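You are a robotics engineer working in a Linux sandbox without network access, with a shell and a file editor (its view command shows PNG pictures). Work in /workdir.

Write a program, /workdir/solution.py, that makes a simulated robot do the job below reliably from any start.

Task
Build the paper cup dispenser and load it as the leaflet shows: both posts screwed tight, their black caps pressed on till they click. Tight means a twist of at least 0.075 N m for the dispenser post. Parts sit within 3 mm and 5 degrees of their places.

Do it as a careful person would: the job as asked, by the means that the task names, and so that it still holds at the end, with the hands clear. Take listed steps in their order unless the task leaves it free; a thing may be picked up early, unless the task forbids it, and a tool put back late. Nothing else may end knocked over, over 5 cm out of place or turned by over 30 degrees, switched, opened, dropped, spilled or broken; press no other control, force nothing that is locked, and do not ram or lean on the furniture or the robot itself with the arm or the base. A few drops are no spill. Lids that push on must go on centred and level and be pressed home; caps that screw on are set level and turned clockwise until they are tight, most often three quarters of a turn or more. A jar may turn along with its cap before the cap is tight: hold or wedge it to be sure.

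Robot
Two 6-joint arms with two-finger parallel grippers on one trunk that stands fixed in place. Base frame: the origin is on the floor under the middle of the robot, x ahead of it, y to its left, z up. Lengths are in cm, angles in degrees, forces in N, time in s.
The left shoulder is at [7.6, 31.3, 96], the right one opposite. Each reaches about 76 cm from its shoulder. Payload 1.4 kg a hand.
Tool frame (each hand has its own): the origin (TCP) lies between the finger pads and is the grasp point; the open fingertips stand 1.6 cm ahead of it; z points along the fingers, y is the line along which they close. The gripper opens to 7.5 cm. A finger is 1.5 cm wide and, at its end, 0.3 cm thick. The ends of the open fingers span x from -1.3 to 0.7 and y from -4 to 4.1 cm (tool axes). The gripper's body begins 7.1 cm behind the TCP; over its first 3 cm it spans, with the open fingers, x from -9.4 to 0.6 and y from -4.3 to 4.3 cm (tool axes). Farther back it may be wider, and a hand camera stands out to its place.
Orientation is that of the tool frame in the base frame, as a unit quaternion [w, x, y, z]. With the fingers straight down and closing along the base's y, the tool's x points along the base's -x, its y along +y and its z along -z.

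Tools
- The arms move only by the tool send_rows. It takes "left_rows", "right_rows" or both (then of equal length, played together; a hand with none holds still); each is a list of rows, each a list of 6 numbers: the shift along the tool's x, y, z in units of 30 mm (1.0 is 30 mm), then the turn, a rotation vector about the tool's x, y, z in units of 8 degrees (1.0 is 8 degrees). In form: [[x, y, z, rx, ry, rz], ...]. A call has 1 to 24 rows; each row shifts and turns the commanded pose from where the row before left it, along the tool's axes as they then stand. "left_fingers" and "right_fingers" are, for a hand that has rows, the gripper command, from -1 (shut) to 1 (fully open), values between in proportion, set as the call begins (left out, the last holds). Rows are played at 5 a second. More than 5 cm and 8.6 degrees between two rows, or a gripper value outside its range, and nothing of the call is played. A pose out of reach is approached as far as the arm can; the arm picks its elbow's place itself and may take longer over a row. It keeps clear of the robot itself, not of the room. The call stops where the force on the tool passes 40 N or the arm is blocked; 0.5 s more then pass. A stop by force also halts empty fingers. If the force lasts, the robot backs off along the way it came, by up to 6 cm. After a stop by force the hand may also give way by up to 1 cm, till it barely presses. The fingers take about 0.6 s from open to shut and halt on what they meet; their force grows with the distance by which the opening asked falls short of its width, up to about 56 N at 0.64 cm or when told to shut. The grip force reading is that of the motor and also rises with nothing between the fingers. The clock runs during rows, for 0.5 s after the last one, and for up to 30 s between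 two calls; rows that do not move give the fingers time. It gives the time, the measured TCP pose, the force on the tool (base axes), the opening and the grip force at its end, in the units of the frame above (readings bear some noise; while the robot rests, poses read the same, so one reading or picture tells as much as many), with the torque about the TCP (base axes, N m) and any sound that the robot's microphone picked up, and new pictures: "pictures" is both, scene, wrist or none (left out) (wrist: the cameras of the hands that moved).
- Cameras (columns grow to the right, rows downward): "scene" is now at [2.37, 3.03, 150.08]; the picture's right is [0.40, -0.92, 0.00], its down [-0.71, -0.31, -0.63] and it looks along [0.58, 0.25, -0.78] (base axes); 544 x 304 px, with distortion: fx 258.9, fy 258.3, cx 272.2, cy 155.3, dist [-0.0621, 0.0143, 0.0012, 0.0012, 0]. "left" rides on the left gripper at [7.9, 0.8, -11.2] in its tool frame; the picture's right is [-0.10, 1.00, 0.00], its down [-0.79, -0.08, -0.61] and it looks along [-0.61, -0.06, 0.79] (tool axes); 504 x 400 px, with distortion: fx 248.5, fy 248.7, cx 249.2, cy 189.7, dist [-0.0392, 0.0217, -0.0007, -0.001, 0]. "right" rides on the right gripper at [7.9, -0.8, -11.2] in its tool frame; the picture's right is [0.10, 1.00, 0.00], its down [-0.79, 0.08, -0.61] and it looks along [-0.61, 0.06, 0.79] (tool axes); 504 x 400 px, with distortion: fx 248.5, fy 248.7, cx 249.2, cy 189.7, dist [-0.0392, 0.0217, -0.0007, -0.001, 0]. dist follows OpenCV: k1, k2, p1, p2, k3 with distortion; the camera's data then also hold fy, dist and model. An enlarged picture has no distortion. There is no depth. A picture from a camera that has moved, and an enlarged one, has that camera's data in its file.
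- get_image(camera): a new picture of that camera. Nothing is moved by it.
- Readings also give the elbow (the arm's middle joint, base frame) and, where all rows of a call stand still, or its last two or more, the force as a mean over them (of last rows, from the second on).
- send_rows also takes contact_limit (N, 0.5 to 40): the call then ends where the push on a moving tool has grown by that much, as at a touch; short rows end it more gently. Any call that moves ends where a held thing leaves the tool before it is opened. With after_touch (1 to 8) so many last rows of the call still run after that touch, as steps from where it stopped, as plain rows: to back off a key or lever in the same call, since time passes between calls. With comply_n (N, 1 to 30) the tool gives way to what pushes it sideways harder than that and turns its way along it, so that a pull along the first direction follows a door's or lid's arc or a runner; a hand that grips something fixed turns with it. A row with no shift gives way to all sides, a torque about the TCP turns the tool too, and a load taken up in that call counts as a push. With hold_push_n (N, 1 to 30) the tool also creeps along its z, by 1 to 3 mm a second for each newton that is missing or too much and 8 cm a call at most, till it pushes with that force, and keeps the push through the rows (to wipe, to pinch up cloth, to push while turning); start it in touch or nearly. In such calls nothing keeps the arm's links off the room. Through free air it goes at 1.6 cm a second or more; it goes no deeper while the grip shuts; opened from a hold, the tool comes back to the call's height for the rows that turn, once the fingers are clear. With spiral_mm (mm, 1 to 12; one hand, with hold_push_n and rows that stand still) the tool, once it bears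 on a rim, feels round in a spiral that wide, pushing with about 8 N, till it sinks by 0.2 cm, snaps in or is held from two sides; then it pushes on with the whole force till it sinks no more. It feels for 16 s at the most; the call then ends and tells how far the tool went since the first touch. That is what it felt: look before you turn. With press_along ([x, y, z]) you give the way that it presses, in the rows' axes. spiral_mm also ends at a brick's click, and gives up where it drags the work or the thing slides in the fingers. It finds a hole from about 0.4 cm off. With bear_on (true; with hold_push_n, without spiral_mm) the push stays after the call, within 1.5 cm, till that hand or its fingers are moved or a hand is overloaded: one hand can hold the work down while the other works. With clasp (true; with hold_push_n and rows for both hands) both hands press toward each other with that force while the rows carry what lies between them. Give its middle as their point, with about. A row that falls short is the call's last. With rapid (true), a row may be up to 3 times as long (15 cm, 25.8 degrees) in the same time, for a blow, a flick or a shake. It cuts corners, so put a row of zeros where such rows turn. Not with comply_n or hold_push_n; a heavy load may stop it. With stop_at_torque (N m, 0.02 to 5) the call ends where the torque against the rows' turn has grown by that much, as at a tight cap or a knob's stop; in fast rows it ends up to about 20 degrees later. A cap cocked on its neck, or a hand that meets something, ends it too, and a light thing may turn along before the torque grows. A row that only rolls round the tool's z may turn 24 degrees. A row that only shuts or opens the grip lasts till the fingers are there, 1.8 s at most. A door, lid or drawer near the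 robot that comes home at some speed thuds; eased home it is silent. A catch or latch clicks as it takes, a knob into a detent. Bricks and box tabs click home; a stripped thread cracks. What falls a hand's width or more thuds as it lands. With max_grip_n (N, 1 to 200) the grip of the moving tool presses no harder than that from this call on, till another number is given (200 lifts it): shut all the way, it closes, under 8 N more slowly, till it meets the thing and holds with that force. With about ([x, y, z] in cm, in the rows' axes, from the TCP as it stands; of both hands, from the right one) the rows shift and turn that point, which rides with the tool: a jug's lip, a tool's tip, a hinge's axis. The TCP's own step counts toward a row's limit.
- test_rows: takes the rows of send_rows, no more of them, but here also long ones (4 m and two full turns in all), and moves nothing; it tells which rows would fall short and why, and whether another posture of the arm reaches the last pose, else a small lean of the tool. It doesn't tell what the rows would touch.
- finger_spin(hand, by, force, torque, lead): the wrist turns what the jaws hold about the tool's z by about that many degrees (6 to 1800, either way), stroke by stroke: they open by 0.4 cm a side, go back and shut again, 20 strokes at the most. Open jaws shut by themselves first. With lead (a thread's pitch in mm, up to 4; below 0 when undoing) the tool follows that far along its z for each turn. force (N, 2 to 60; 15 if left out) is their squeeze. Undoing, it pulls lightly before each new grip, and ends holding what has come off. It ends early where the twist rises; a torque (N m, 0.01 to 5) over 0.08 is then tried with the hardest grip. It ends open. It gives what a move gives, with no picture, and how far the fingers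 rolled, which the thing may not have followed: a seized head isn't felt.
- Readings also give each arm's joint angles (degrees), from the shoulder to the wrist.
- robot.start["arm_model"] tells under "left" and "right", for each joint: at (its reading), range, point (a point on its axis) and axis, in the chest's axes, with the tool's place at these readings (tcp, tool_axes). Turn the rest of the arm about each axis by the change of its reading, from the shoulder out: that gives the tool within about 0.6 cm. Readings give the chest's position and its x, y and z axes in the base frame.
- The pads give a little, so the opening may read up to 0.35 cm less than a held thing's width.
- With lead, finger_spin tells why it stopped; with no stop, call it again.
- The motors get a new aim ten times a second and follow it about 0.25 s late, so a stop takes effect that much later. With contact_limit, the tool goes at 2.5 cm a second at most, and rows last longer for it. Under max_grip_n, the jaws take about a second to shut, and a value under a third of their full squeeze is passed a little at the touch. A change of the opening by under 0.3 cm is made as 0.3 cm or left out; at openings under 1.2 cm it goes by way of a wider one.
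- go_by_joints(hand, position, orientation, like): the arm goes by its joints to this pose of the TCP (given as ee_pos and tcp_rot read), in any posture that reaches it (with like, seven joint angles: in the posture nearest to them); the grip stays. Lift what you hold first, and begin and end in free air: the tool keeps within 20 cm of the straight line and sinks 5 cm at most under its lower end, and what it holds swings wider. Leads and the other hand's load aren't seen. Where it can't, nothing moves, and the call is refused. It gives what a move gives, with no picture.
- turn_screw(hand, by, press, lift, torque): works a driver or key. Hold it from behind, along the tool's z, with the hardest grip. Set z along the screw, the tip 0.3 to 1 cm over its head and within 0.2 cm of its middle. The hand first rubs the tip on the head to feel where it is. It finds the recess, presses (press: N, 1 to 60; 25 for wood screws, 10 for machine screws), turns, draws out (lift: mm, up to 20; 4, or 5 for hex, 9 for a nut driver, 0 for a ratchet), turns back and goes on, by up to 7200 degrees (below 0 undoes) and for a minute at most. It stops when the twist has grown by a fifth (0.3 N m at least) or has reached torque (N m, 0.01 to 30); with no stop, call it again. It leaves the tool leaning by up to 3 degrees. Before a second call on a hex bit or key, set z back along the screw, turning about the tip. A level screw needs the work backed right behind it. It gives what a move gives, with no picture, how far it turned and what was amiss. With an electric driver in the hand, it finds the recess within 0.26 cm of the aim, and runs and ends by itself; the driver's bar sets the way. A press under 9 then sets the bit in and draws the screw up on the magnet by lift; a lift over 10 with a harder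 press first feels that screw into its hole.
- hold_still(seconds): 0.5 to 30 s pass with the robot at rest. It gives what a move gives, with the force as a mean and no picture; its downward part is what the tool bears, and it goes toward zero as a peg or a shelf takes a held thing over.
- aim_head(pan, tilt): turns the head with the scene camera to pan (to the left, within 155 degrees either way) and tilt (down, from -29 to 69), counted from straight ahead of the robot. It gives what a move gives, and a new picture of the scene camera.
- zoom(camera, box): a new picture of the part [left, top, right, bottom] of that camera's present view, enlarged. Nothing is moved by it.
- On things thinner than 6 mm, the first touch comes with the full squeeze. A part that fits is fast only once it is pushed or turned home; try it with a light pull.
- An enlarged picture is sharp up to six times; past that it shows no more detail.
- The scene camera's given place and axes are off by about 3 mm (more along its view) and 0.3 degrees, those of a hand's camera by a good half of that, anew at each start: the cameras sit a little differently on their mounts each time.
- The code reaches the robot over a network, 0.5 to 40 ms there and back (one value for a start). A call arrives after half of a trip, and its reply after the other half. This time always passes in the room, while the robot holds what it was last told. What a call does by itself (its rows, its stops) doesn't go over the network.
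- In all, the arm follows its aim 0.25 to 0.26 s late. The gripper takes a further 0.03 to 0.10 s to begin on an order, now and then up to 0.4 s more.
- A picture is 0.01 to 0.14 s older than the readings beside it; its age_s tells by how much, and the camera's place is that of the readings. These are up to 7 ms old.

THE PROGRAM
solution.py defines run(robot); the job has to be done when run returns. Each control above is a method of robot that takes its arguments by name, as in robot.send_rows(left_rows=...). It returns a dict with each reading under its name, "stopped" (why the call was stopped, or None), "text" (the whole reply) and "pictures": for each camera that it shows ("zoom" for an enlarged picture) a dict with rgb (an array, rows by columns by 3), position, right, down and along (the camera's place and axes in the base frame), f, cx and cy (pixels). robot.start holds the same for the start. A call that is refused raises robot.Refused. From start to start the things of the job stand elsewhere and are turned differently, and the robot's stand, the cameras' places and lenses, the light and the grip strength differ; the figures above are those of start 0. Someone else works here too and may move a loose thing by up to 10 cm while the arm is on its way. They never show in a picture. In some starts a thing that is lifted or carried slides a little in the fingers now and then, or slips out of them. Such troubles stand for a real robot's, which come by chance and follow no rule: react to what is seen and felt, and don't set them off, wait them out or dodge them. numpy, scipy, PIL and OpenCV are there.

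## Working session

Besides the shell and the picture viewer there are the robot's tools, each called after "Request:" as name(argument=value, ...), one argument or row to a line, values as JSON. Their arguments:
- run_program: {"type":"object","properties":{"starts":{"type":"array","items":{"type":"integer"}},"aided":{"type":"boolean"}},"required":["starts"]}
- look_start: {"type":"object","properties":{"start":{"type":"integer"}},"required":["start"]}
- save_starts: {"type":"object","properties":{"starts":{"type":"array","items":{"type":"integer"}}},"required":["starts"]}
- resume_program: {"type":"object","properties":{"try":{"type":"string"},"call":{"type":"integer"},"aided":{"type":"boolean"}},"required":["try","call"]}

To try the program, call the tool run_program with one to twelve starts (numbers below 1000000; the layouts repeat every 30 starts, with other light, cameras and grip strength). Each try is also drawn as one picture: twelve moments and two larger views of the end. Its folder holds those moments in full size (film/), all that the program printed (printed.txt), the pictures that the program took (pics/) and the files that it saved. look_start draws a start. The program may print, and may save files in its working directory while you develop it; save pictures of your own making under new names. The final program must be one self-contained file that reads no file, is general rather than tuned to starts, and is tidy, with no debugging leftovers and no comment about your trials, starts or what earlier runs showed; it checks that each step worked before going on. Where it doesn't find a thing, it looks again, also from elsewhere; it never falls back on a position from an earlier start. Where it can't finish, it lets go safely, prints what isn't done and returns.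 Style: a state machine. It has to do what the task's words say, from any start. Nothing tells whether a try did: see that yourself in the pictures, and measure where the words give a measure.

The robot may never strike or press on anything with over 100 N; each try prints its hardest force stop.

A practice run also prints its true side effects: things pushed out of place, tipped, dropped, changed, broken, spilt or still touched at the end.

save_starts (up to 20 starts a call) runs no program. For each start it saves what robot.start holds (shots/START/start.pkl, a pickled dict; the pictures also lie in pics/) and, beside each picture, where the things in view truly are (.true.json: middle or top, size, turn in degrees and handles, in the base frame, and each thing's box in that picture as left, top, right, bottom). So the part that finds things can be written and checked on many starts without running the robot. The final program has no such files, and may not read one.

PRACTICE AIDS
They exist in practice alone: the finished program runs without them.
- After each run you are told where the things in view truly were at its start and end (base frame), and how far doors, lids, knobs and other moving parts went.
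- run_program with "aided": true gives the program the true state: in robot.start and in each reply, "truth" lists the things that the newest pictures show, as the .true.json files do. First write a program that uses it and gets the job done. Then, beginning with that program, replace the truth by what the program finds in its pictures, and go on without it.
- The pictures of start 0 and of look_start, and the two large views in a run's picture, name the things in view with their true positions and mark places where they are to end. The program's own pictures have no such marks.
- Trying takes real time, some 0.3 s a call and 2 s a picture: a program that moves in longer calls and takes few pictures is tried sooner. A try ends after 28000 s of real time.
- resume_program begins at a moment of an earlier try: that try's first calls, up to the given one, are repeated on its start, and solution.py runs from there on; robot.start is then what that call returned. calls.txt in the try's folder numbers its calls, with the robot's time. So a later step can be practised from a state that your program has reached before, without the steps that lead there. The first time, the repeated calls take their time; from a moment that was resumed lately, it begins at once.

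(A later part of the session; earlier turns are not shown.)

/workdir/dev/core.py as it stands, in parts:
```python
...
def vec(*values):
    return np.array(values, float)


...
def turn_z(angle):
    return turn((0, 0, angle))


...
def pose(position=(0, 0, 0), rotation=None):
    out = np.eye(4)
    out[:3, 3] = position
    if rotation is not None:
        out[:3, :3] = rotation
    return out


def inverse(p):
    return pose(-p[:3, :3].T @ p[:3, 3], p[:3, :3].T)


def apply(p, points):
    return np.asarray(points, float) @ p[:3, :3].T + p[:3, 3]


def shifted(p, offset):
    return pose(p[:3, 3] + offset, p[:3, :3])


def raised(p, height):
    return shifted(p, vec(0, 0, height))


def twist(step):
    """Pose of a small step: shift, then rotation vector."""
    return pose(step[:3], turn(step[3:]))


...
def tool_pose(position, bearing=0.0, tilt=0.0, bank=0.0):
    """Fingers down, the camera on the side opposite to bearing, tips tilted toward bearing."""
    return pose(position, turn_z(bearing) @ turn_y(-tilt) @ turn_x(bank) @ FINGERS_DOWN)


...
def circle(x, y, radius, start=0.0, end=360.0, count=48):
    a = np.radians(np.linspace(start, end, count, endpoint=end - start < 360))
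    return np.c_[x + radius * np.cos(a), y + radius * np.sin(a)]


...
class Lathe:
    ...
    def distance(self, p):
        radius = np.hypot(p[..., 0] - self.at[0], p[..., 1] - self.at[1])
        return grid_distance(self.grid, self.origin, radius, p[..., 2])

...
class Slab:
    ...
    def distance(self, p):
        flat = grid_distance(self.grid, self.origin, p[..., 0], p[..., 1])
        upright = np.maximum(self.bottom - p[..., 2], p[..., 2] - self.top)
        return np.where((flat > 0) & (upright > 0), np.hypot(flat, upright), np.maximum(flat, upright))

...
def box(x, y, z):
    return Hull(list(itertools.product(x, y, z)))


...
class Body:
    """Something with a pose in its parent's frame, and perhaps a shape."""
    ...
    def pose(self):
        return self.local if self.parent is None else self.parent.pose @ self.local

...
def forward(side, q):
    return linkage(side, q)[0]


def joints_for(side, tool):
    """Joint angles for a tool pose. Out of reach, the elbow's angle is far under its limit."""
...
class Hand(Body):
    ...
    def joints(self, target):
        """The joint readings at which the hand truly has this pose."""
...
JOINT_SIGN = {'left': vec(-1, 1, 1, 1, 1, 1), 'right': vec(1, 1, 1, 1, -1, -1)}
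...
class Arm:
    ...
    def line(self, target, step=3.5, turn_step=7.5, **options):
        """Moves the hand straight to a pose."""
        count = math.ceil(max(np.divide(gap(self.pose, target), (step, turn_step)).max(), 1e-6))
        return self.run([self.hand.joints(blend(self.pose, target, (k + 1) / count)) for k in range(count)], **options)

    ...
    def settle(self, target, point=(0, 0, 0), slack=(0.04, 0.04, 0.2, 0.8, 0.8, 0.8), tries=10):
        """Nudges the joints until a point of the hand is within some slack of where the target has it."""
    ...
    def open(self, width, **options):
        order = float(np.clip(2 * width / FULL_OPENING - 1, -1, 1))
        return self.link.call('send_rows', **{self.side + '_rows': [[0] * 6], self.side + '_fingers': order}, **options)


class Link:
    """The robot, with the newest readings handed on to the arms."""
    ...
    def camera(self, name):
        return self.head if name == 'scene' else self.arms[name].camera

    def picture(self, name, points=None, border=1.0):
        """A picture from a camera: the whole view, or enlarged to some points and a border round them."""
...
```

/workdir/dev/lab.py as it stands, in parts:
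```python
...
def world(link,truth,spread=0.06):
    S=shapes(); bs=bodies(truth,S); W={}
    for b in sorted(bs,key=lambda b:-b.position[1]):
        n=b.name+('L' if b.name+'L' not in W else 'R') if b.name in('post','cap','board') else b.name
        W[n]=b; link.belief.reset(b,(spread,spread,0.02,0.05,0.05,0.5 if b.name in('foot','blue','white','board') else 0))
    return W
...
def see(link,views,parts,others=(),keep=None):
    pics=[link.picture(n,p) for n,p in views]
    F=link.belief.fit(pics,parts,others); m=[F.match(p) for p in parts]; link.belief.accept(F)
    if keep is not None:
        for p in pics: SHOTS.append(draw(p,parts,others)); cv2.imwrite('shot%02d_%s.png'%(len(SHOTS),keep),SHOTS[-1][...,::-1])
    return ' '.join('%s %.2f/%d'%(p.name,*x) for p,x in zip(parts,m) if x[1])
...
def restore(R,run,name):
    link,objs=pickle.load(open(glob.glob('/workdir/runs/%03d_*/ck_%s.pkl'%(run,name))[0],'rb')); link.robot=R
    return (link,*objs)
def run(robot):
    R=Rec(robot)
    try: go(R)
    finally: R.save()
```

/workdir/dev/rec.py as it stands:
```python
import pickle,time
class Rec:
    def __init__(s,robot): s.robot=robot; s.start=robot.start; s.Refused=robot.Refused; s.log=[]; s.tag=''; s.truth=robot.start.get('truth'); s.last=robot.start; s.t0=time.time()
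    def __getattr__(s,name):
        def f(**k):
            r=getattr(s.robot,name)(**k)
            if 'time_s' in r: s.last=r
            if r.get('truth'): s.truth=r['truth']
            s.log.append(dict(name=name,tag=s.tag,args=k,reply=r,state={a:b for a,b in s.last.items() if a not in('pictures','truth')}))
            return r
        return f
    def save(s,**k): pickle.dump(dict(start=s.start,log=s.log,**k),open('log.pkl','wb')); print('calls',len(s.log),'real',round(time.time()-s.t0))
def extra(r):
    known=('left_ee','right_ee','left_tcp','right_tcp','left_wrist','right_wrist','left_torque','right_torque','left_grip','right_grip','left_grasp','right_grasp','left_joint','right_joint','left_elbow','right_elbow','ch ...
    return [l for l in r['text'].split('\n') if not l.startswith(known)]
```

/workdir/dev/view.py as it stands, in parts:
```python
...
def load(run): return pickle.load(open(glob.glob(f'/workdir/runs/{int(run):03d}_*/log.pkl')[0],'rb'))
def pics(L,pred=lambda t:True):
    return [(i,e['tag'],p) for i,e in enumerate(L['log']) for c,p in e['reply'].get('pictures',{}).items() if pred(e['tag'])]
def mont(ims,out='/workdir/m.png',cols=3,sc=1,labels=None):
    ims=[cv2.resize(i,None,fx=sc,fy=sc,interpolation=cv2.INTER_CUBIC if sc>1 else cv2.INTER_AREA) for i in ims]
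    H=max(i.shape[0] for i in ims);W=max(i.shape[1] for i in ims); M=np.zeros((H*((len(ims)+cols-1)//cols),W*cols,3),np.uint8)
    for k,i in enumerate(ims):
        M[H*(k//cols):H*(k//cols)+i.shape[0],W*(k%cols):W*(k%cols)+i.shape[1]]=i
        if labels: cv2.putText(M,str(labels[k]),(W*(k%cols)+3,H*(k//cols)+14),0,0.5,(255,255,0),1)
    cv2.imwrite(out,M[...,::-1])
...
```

```bash
cd /workdir; head -3 runs/012_start13/calls.txt | cut -c1-200; tail -3 runs/012_start13/calls.txt | cut -c1-200; cat > solution.py <<'E'
exec(open('/workdir/dev/lab.py').read())
def go(R):
    link,W=restore(R,12,'screwed'); bs=[b for b in W.values() if b.name!='tube']; a=link.arms['left']; b=link.arms['right']; bel=link.belief
    post,foot=W['postL'],W['foot']
    stud=max((apply(foot.pose,(s*5.2,0,0)) for s in(-1,1)),key=lambda p:p[1]); zone=stud+np.array(list(itertools.product((-3,3),(-3,3),(0,7))))
    def tr():
        R.get_image(camera='scene')
        return [(t['name'][-4:],t['centre'],t['yaw'],t['tilt']) for t in R.truth if ('foot' in t['name'] or 'dispenser post' in t['name']) and t['centre'][1]>-15]
    z=a.pose[2,3]+0.3
    def arc(b0,b1,dz,step,**k):
        n=math.ceil(abs(b1-b0)/step)
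        return a.run([a.hand.joints(tool_pose((stud[0],stud[1],z+dz),b0+(b1-b0)*i/n,32)) for i in range(1,n+1)],**k)
    cur=-77
    for g in (0,10,20,30,45,200):
        a.open(2.6); arc(cur,3,0,8); a.settle(tool_pose((stud[0],stud[1],z),3,32),slack=(0.08,0.08,0.3,1,1,1),tries=5)
        if g: a.open(0,max_grip_n=g)
        out=[]; lag=[]
        for k in range(6):
            r=arc(3-8*k,3-8*k-8,0,4,free=False); out.append(r['left_torque'][2]); lag.append(a.aim-a.q)
            if extra(r): print(extra(r))
        cur=-45
        print(g,a.opening,a.squeeze,out,np.mean(lag[2:],0),tr())
    a.open(3); a.line(a.pose@pose((0,0,-6)))
    p=apply(foot.pose,(4,-6.3,1.9)); T=tool_pose(p,12,25); b.open(0); b.line(raised(T,3)); b.line(T)
    d=foot.pose[:3,1]
    for k in range(7):
        b.line(shifted(T,d*0.7*(k+1)),free=False); print(k,(b.pose[:3,3]-p)@d,b.force,tr()[0])
    b.line(T,free=False); b.line(raised(T,5))
E
```

```text
1 2.5 s send_rows
2 2.6 s zoom
3 4.3 s send_rows
173 226.8 s get_image
174 227.7 s send_rows
175 227.7 s zoom
```

Request:
resume_program(
  try="012_start13",
  call=175,
  aided=true,
)

```text
start 13: the program ran to its end; ended at 309 s after 88 calls; force stops 0; side effects: none; picture: runs/013_start13/film.png
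truly, at the start (base frame, cm): dispenser foot middle [49.5, 2.9, 74.1], turned -78.0 degrees; blue ring plate middle [44.3, 37.0, 75.0], turned 0.0 degrees; rubber collar middle [47.3, 26.0, 74.9], turned -90.0 degrees; clear dispenser tube middle [64.7, 34.3, 78.0], turned -90.0 degrees; white ring plate middle [44.3, -24.0, 75.0], turned 0.0 degrees; tasting cup stack middle [70.8, -15.1, 78.6], turned 122.0 degrees; dispenser lid middle [45.3, -15.5, 75.2], turned 104.0 degrees; dispenser post middle [57.8, 38.5, 83.1], turned -90.0 degrees; dispenser post middle [57.8, -25.5, 83.1], turned -90.0 degrees; post cap middle [42.4, 16.2, 74.0], turned -153.0 degrees; post cap middle [35.4, -12.0, 74.8], turned 56.0 degrees; first dispenser parts board middle [48.3, 31.5, 73.9], turned -90.0 degrees; second dispenser parts board middle [48.3, -18.5, 73.9], turned -90.0 degrees
truly, at the end (base frame, cm): dispenser foot middle [49.5, 2.9, 74.1], turned -78.0 degrees; blue ring plate middle [44.3, 37.0, 75.0], turned 0.0 degrees; rubber collar middle [47.3, 26.0, 74.9], turned -90.0 degrees; clear dispenser tube middle [64.7, 34.3, 78.0], turned -90.0 degrees; white ring plate middle [44.3, -24.0, 75.0], turned 0.0 degrees; tasting cup stack middle [70.8, -15.1, 78.6], turned 122.0 degrees; dispenser lid middle [53.3, -20.6, 75.2], turned 112.0 degrees; dispenser post middle [48.4, 8.0, 83.5], turned -126.0 degrees; dispenser post middle [57.8, -25.5, 83.1], turned -90.0 degrees; post cap middle [42.4, 16.2, 74.0], turned -153.0 degrees; post cap middle [35.4, -12.0, 74.8], turned 56.0 degrees; second dispenser parts board middle [48.3, -18.5, 73.9], turned -90.0 degrees; first dispenser parts board middle [48.3, 31.5, 73.9], turned -90.0 degrees; dispenser leaflet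 middle [81.8, 14.1, 86.3], turned -83.0 degrees
0 2.61 0.0 [0.09, 0.05, 0.08, 0.09, 0.1, 0.07] [-0.01 -0.24  0.17 -0.28 -0.25 -0.19] [('foot', [49.5, 2.9, 74.1], -78.0, 0), ('post', [48.4, 8.0, 83.5], -117.0, 0)]
10 1.16 7.9 [0.07, 0.1, 0.13, 0.12, 0.08, 0.06] [-0.05 -0.13 -0.08  0.04 -0.4  -0.44] [('foot', [49.5, 2.9, 74.1], -78.0, 0), ('post', [48.4, 7.9, 83.5], -117.0, 0)]
20 1.12 20.2 [0.06, 0.16, 0.18, 0.11, 0.14, 0.14] [ 0.    0.09 -0.4   0.41 -0.52 -0.75] [('foot', [49.5, 2.9, 74.1], -78.0, 0), ('post', [48.4, 8.0, 83.5], -117.0, 0)]
30 1.11 30.7 [0.19, 0.2, 0.2, 0.24, 0.17, 0.21] [-0.06 -0.03 -0.48  0.22 -0.56 -0.9 ] [('foot', [49.5, 2.9, 74.1], -78.0, 0), ('post', [48.4, 8.0, 83.5], -126.0, 0)]
45 1.09 41.3 [0.28, 0.27, 0.14, 0.22, 0.26, 0.21] [ 0.02  0.1  -0.42 -0.02 -0.68 -1.24] [('foot', [49.5, 2.9, 74.1], -78.0, 0), ('post', [48.4, 8.0, 83.5], -126.0, 0)]
200 1.09 51.9 [0.23, 0.25, 0.24, 0.31, 0.27, 0.23] [ 0.06  0.23 -0.59  0.11 -0.81 -1.37] [('foot', [49.5, 2.9, 74.1], -78.0, 0), ('post', [48.4, 8.0, 83.5], -126.0, 0)]
0 -0.024817884767492426 [-7.  -3.1  5.3] ('foot', [49.5, 2.9, 74.1], -78.0, 0)
1 0.12674618173482904 [-8.8 -3.9  7.3] ('foot', [49.5, 2.9, 74.1], -78.0, 0)
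2 0.3848043186606644 [-8.7 -2.9  6.7] ('foot', [49.5, 2.9, 74.1], -78.0, 0)
3 0.5885399927080556 [-13.1  -5.6   9.1] ('foot', [49.5, 2.9, 74.1], -78.0, 0)
4 0.6357125396084957 [-12.3  -4.3   9. ] ('foot', [49.5, 2.9, 74.1], -78.0, 0)
5 0.70852447369385 [-14.1  -4.7   9.8] ('foot', [49.5, 2.9, 74.1], -78.0, 0)
6 0.7563010847003466 [-15.1  -5.4  11. ] ('foot', [49.5, 2.9, 74.1], -78.0, 0)
calls 88 real 116
```

```bash
cd /workdir; cat > t.py <<'E'
exec(open('/workdir/dev/lab.py').read())
for run in (4,5):
    L=load(run); print(run,[(i,t) for i,t,p in pics(L)])
E
python3 t.py | cut -c1-1500; python3 -c "
import cv2
im=cv2.imread('/workdir/runs/013_start13/film.png'); print(im.shape)"
```

```text
(1000, 1280, 3)Traceback (most recent call last):
  File "/workdir/t.py", line 3, in <module>
    L=load(run); print(run,[(i,t) for i,t,p in pics(L)])
  File "/workdir/dev/view.py", line 2, in load
    def load(run): return pickle.load(open(glob.glob(f'/workdir/runs/{int(run):03d}_*/log.pkl')[0],'rb'))
                                           ~~~~~~~~~~~~~~~~~~~~~~~~~~~~~~~~~~~~~~~~~~~~~~~~~~~~^^^
IndexError: list index out of range
```

View /workdir/runs/013_start13/film.png

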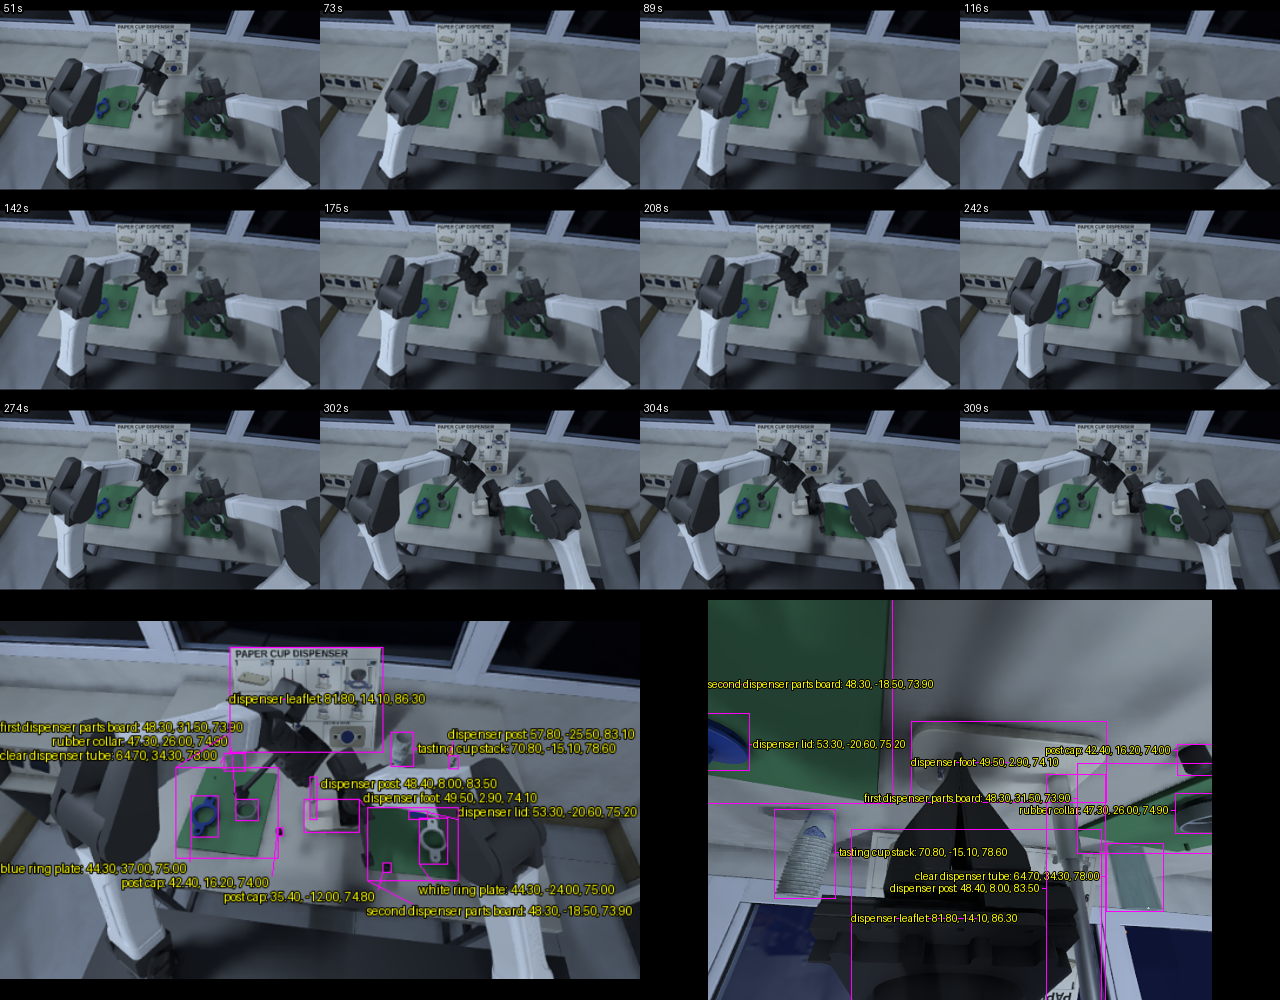

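```bash
cd /workdir; cat > solution.py <<'E'
exec(open('/workdir/dev/lab.py').read())
def go(R):
    link=Link(R); W=world(link,R.truth); bs=[b for b in W.values() if b.name!='tube']; a=link.arms['left']; b=link.arms['right']; bel=link.belief
    b.line(tool_pose([25,-45,99])); see(link,[('scene',None)],bs)
    for T in (tool_pose([32,30,92],0,10),tool_pose([36,20,88],-60,20),tool_pose([42,32,90],10,30)):
        a.line(T); see(link,[('left',None)],bs)
    for T in (tool_pose([32,-25,92],0,10),tool_pose([36,-20,88],60,20),tool_pose([36,-12,92],85,50)):
        b.line(T); see(link,[('right',None)],bs)
    out=[]
    for T in (tool_pose([42,14,86],0,0),tool_pose([38,14,86],90,0),tool_pose([38,14,86],-90,0)):
        a.line(T); see(link,[('left',None)],bs)
        p=link.picture('right',apply(a.pose,list(itertools.product((-10,10),(-6,6),(2,-26)))))
        out.append((p.rgb,p.f,p.centre,inverse(a.pose)@b.camera.pose))
    pickle.dump(out,open('hand.pkl','wb'))
E
```

```text
(no output)
```

Request:
run_program(
  starts=[13],
  aided=true,
)

```text
start 13: the program ran to its end; ended at 22 s after 23 calls; force stops 0; side effects: none; picture: runs/014_start13/film.png
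truly, at the start (base frame, cm): dispenser foot middle [49.5, 2.9, 74.1], turned -78.0 degrees; blue ring plate middle [44.3, 37.0, 75.0], turned 0.0 degrees; rubber collar middle [47.3, 26.0, 74.9], turned -90.0 degrees; clear dispenser tube middle [64.7, 34.3, 78.0], turned -90.0 degrees; white ring plate middle [44.3, -24.0, 75.0], turned 0.0 degrees; tasting cup stack middle [70.8, -15.1, 78.6], turned 122.0 degrees; dispenser lid middle [45.3, -15.5, 75.2], turned 104.0 degrees; dispenser post middle [57.8, 38.5, 83.1], turned -90.0 degrees; dispenser post middle [57.8, -25.5, 83.1], turned -90.0 degrees; post cap middle [42.4, 16.2, 74.0], turned -153.0 degrees; post cap middle [35.4, -12.0, 74.8], turned 56.0 degrees; first dispenser parts board middle [48.3, 31.5, 73.9], turned -90.0 degrees; second dispenser parts board middle [48.3, -18.5, 73.9], turned -90.0 degrees
truly, at the end (base frame, cm): dispenser foot middle [49.5, 2.9, 74.1], turned -78.0 degrees; blue ring plate middle [44.3, 37.0, 75.0], turned 0.0 degrees; rubber collar middle [47.3, 26.0, 74.9], turned -90.0 degrees; clear dispenser tube middle [64.7, 34.3, 78.0], turned -90.0 degrees; white ring plate middle [44.3, -24.0, 75.0], turned 0.0 degrees; tasting cup stack middle [70.8, -15.1, 78.6], turned 122.0 degrees; dispenser lid middle [45.3, -15.5, 75.2], turned 104.0 degrees; dispenser post middle [57.8, 38.5, 83.1], turned -90.0 degrees; dispenser post middle [57.8, -25.5, 83.1], turned -90.0 degrees; post cap middle [42.4, 16.2, 74.0], turned -153.0 degrees; post cap middle [35.4, -12.0, 74.8], turned 56.0 degrees; second dispenser parts board middle [48.3, -18.5, 73.9], turned -90.0 degrees; first dispenser parts board middle [48.3, 31.5, 73.9], turned -90.0 degrees; dispenser leaflet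 middle [81.8, 14.1, 86.3], turned -83.0 degrees
calls 23 real 44
```

```bash
cd /workdir; cat > t.py <<'E'
exec(open('/workdir/dev/lab.py').read())
out=pickle.load(open('runs/014_start13/hand.pkl','rb')); ims=[]
for k,(rgb,f,c,cam) in enumerate(out):
    # rectify on the plane y=0 (side) or x=const
    s=22; A=np.arange(-13,13,1/s); Z=np.arange(-27,3,1/s); a,z=np.meshgrid(A,Z)
    P=np.stack([a,0*a,z],-1) if k==0 else np.stack([0*a+(8 if k==1 else -5),a,z],-1)
    l=apply(inverse(cam),P); u=(l[...,:2]/l[...,2:]*f+c).astype(np.float32)
    im=cv2.remap((255*(rgb/255.)**0.55).astype(np.uint8),u[...,0],u[...,1],cv2.INTER_CUBIC)
    for v in range(-12,13,2): cv2.line(im,((v+13)*s,0),((v+13)*s,8),(255,0,0)); cv2.putText(im,str(v),((v+13)*s-6,20),0,0.35,(255,0,0))
    for v in range(-26,3,2):
        cv2.putText(im,str(v),(0,(v+27)*s+4),0,0.35,(255,0,0))
        for w in range(-12,13,2): cv2.circle(im,((w+13)*s,(v+27)*s),1,(255,255,0),-1)
    ims.append(im); print(cam[:3,3])
mont(ims)
E
python3 t.py
```

```text
[  6.53 -39.7   -7.99]
[39.91  2.55 -7.13]
[39.21  7.52 -6.96]
```

View /workdir/m.png

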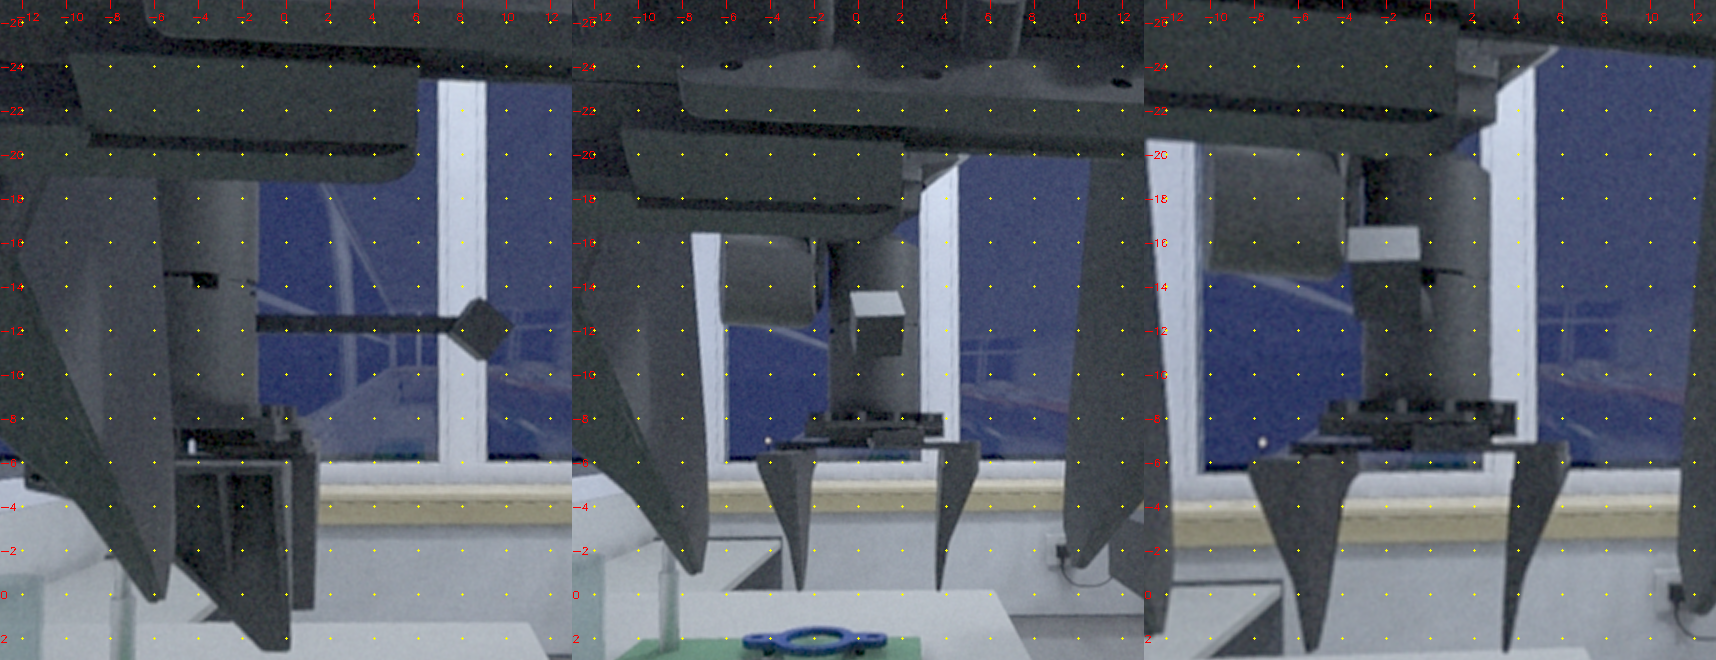

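```bash
cd /workdir; cat > t.py <<'E'
exec(open('/workdir/dev/lab.py').read())
import json
S=pickle.load(open('shots/0/start.pkl','rb'))
for s in('left','right'): print([j['range'] for j in S['arm_model'][s]['joints']] if 'joints' in S['arm_model'][s] else S['arm_model'][s])
LAY={}
for s in range(30):
    th={}
    for f in glob.glob(f'shots/{s}/pics/*.true.json'):
        for t in json.load(open(f))['things']: th[t['name'],tuple(t['centre'])]=t
    LAY[s]=list(th.values()); lf=[t for t in LAY[s] if 'leaflet' in t['name']]
    g=lambda k:[t for t in LAY[s] if k in t['name']][0]
    if lf:
        l=lf[0]; b=Body('l',pose(l['centre'],turn_z(l['yaw'])),[box(*[(-v/2,v/2) for v in l['size']])])
        print(s,l['centre'],l['size'],l['yaw'],'board x',g('first')['centre'][0],[round(float(b.distance(np.array([g(k)['centre']]))[0]),1) for k in ('tube','cup stack','foot')],len(LAY[s]))
    else: print(s,'-',len(LAY[s]),end='; ')
pickle.dump(LAY,open('dev/layouts.pkl','wb'))
E
python3 t.py
```

```text
{'at': [-38.95, 4.25, 0.0, 95.38, 80.18, 90.46, -38.86], 'range': [[-148.0, 173.0], [-88.0, 118.0], [0.0, 0.0], [2.0, 175.0], [-88.0, 88.0], [2.0, 178.0], [-118.0, 118.0]], 'point': [[6.0, 30.0, -4.09], [7.56, 31.26, 0.0], [7.56, 31.26, 0.0], [9.08, 32.48, 26.33], [28.64, 48.3, 28.15], [31.73, 50.8, 20.76], [28.65, 48.35, 17.22]], 'axis': [[0.0, 0.0, -1.0], [-0.6287, 0.7777, 0.0], [0.0, 0.0, 0.0], [-0.6287, 0.7777, 0.0], [-0.6287, 0.7777, 0.0], [0.7777, 0.6287, 0.0034], [0.0025, -0.0084, 1.0]], 'slides': [False, False, False, False, False, False, False], 'tcp': [24.22, 48.45, 4.13], 'tool_axes': [[-1.0, -0.0017, 0.0024], [-0.0017, 1.0, 0.0084], [-0.0025, 0.0084, -1.0]]}
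{'at': [-27.27, 5.16, 0.0, 98.56, 76.18, 90.53, -27.14], 'range': [[-148.0, 173.0], [-88.0, 118.0], [0.0, 0.0], [2.0, 175.0], [-88.0, 88.0], [2.0, 178.0], [-118.0, 118.0]], 'point': [[6.0, -30.0, -4.09], [7.78, -30.91, 0.0], [7.78, -30.91, 0.0], [9.89, -32.0, 26.29], [32.31, -43.56, 26.31], [35.83, -45.38, 18.92], [32.31, -43.6, 15.38]], 'axis': [[0.0, 0.0, 1.0], [0.4582, 0.8889, 0.0], [0.0, 0.0, 0.0], [0.4582, 0.8889, 0.0], [0.4582, 0.8889, 0.0], [-0.8889, 0.4582, -0.0018], [-0.0027, -0.009, -1.0]], 'slides': [False, False, False, False, False, False, False], 'tcp': [27.87, -43.71, 2.3], 'tool_axes': [[-1.0, 0.0022, 0.0027], [0.0022, 1.0, -0.009], [-0.0027, -0.009, -1.0]]}
0 - 12; 1 - 13; 2 - 12; 3 - 13; 4 - 13; 5 - 13; 6 - 13; 7 - 13; 8 - 13; 9 - 13; 10 - 13; 11 - 12; 12 - 13; 13 - 13; 14 - 13; 15 - 12; 16 - 13; 17 - 13; 18 - 13; 19 - 12; 20 - 13; 21 - 13; 22 - 13; 23 - 13; 24 - 13; 25 - 13; 26 - 13; 27 - 12; 28 - 12; 29 - 13; 
```

```bash
cd /workdir; cat > t.py <<'E'
exec(open('/workdir/dev/lab.py').read())
L=load(11); C=forward('left',(vec(*L['start']['left_joint angles'])[[0,1,3,4,5,6]]-(0,0,0,0,90,0))*JOINT_SIGN['left'])
for i,e in enumerate(L['log']):
    if e['name']=='send_rows' and 'left_rows' in e['args']:
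        for r in e['args']['left_rows']: C=C@twist(np.array(r)*(3,3,3,8,8,8))
        q=(vec(*e['reply']['left_joint angles'])[[0,1,3,4,5,6]]-(0,0,0,0,90,0))*JOINT_SIGN['left']
        if i>26: print(i,len(e['args']['left_rows']),joints_for('left',C),q,e['reply']['left_ee_pos'])
E
python3 t.py
```

```text
36 2 [-26.96  29.73  94.43  23.61   0.56   1.52] [-27.2  29.3  93.9  24.8   0.3   1.3] [48.38, 8.2, 87.91]
37 2 [-26.96  29.87  94.43  23.61   0.56   1.79] [-27.2  29.3  94.1  24.6   0.3   1.3] [48.38, 8.18, 87.82]
38 2 [-26.96  30.03  94.43  23.61   0.56   2.02] [-27.3  29.7  94.2  24.4   0.4   1.8] [48.36, 8.18, 87.49]
42 2 [-26.96  30.03  94.43  23.61   0.56   2.33] [-27.3  29.7  94.3  24.4   0.4   1.8] [48.32, 8.2, 87.42]
43 2 [-26.96  28.91  94.43  23.61   0.56   2.64] [-27.1  29.6  94.4  24.2   0.4   2.3] [48.35, 8.24, 87.43]
44 2 [-26.96  28.73  94.43  23.61   0.56   2.64] [-27.1  29.6  94.4  24.2   0.4   2.3] [48.35, 8.24, 87.43]
45 2 [-26.96  28.55  94.43  23.61   0.56   2.64] [-27.1  29.6  94.4  24.2   0.5   2.3] [48.37, 8.28, 87.5]
46 2 [-27.29  28.42  94.43  23.61   0.56   2.64] [-27.3  29.6  94.5  24.1   0.4   2.4] [48.28, 8.12, 87.48]
47 2 [-27.29  28.27  94.43  23.61   0.56   1.89] [-27.3  29.5  94.4  24.4   0.5   2.1] [48.23, 8.14, 87.49]
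48 2 [-27.29  28.27  94.43  23.4    0.56   1.89] [-27.3  29.4  94.5  23.8   0.5   2.2] [48.43, 8.05, 87.64]
49 2 [-27.29  28.27  94.43  23.99   0.56   1.81] [-27.3  29.4  94.5  24.1   0.4   1.8] [48.35, 8.17, 87.59]
50 2 [-27.29  28.27  94.43  23.99   0.56   2.44] [-27.3  29.3  94.5  24.3   0.5   2.2] [48.26, 8.17, 87.62]
51 2 [-27.29  28.27  94.43  23.6    0.56   2.44] [-27.3  29.3  94.5  24.5   0.5   2.2] [48.19, 8.15, 87.62]
56 1 [-26.9   30.46  92.38  25.08  -0.07   1.79] [-27.1  29.9  92.8  25.4  -0.1   2. ] [48.6, 7.98, 87.93]
57 1 [-27.19  30.67  93.53  24.03   0.53   1.76] [-27.3  30.3  93.3  24.6   0.4   1.9] [48.64, 8.0, 87.53]
58 1 [-27.25  30.9   93.92  23.41  -0.07   2.35] [-27.3  30.4  93.5  24.5   0.1   2. ] [48.56, 7.94, 87.35]
59 1 [-27.26  31.13  94.28  22.8    0.53   2.35] [-27.2  30.5  93.5  24.5   0.3   2.1] [48.56, 8.04, 87.28]
60 1 [-27.24  31.38  94.63  22.21  -0.06   1.76] [-27.3  31.1  93.9  23.6   0.2   1.8] [48.53, 7.94, 86.64]
61 1 [-26.92  31.62  95.    21.59  -0.07   2.34] [-27.1  31.1  93.9  23.5   0.2   1.9] [48.6, 8.06, 86.64]
62 1 [-27.23  31.88  95.33  21.    -0.06   2.35] [-27.3  31.2  93.9  23.5   0.2   2. ] [48.57, 7.95, 86.63]
63 1 [-27.29  32.14  95.66  20.41  -0.06   2.36] [-27.4  31.1  94.1  23.3   0.3   2. ] [48.56, 7.87, 86.63]
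```

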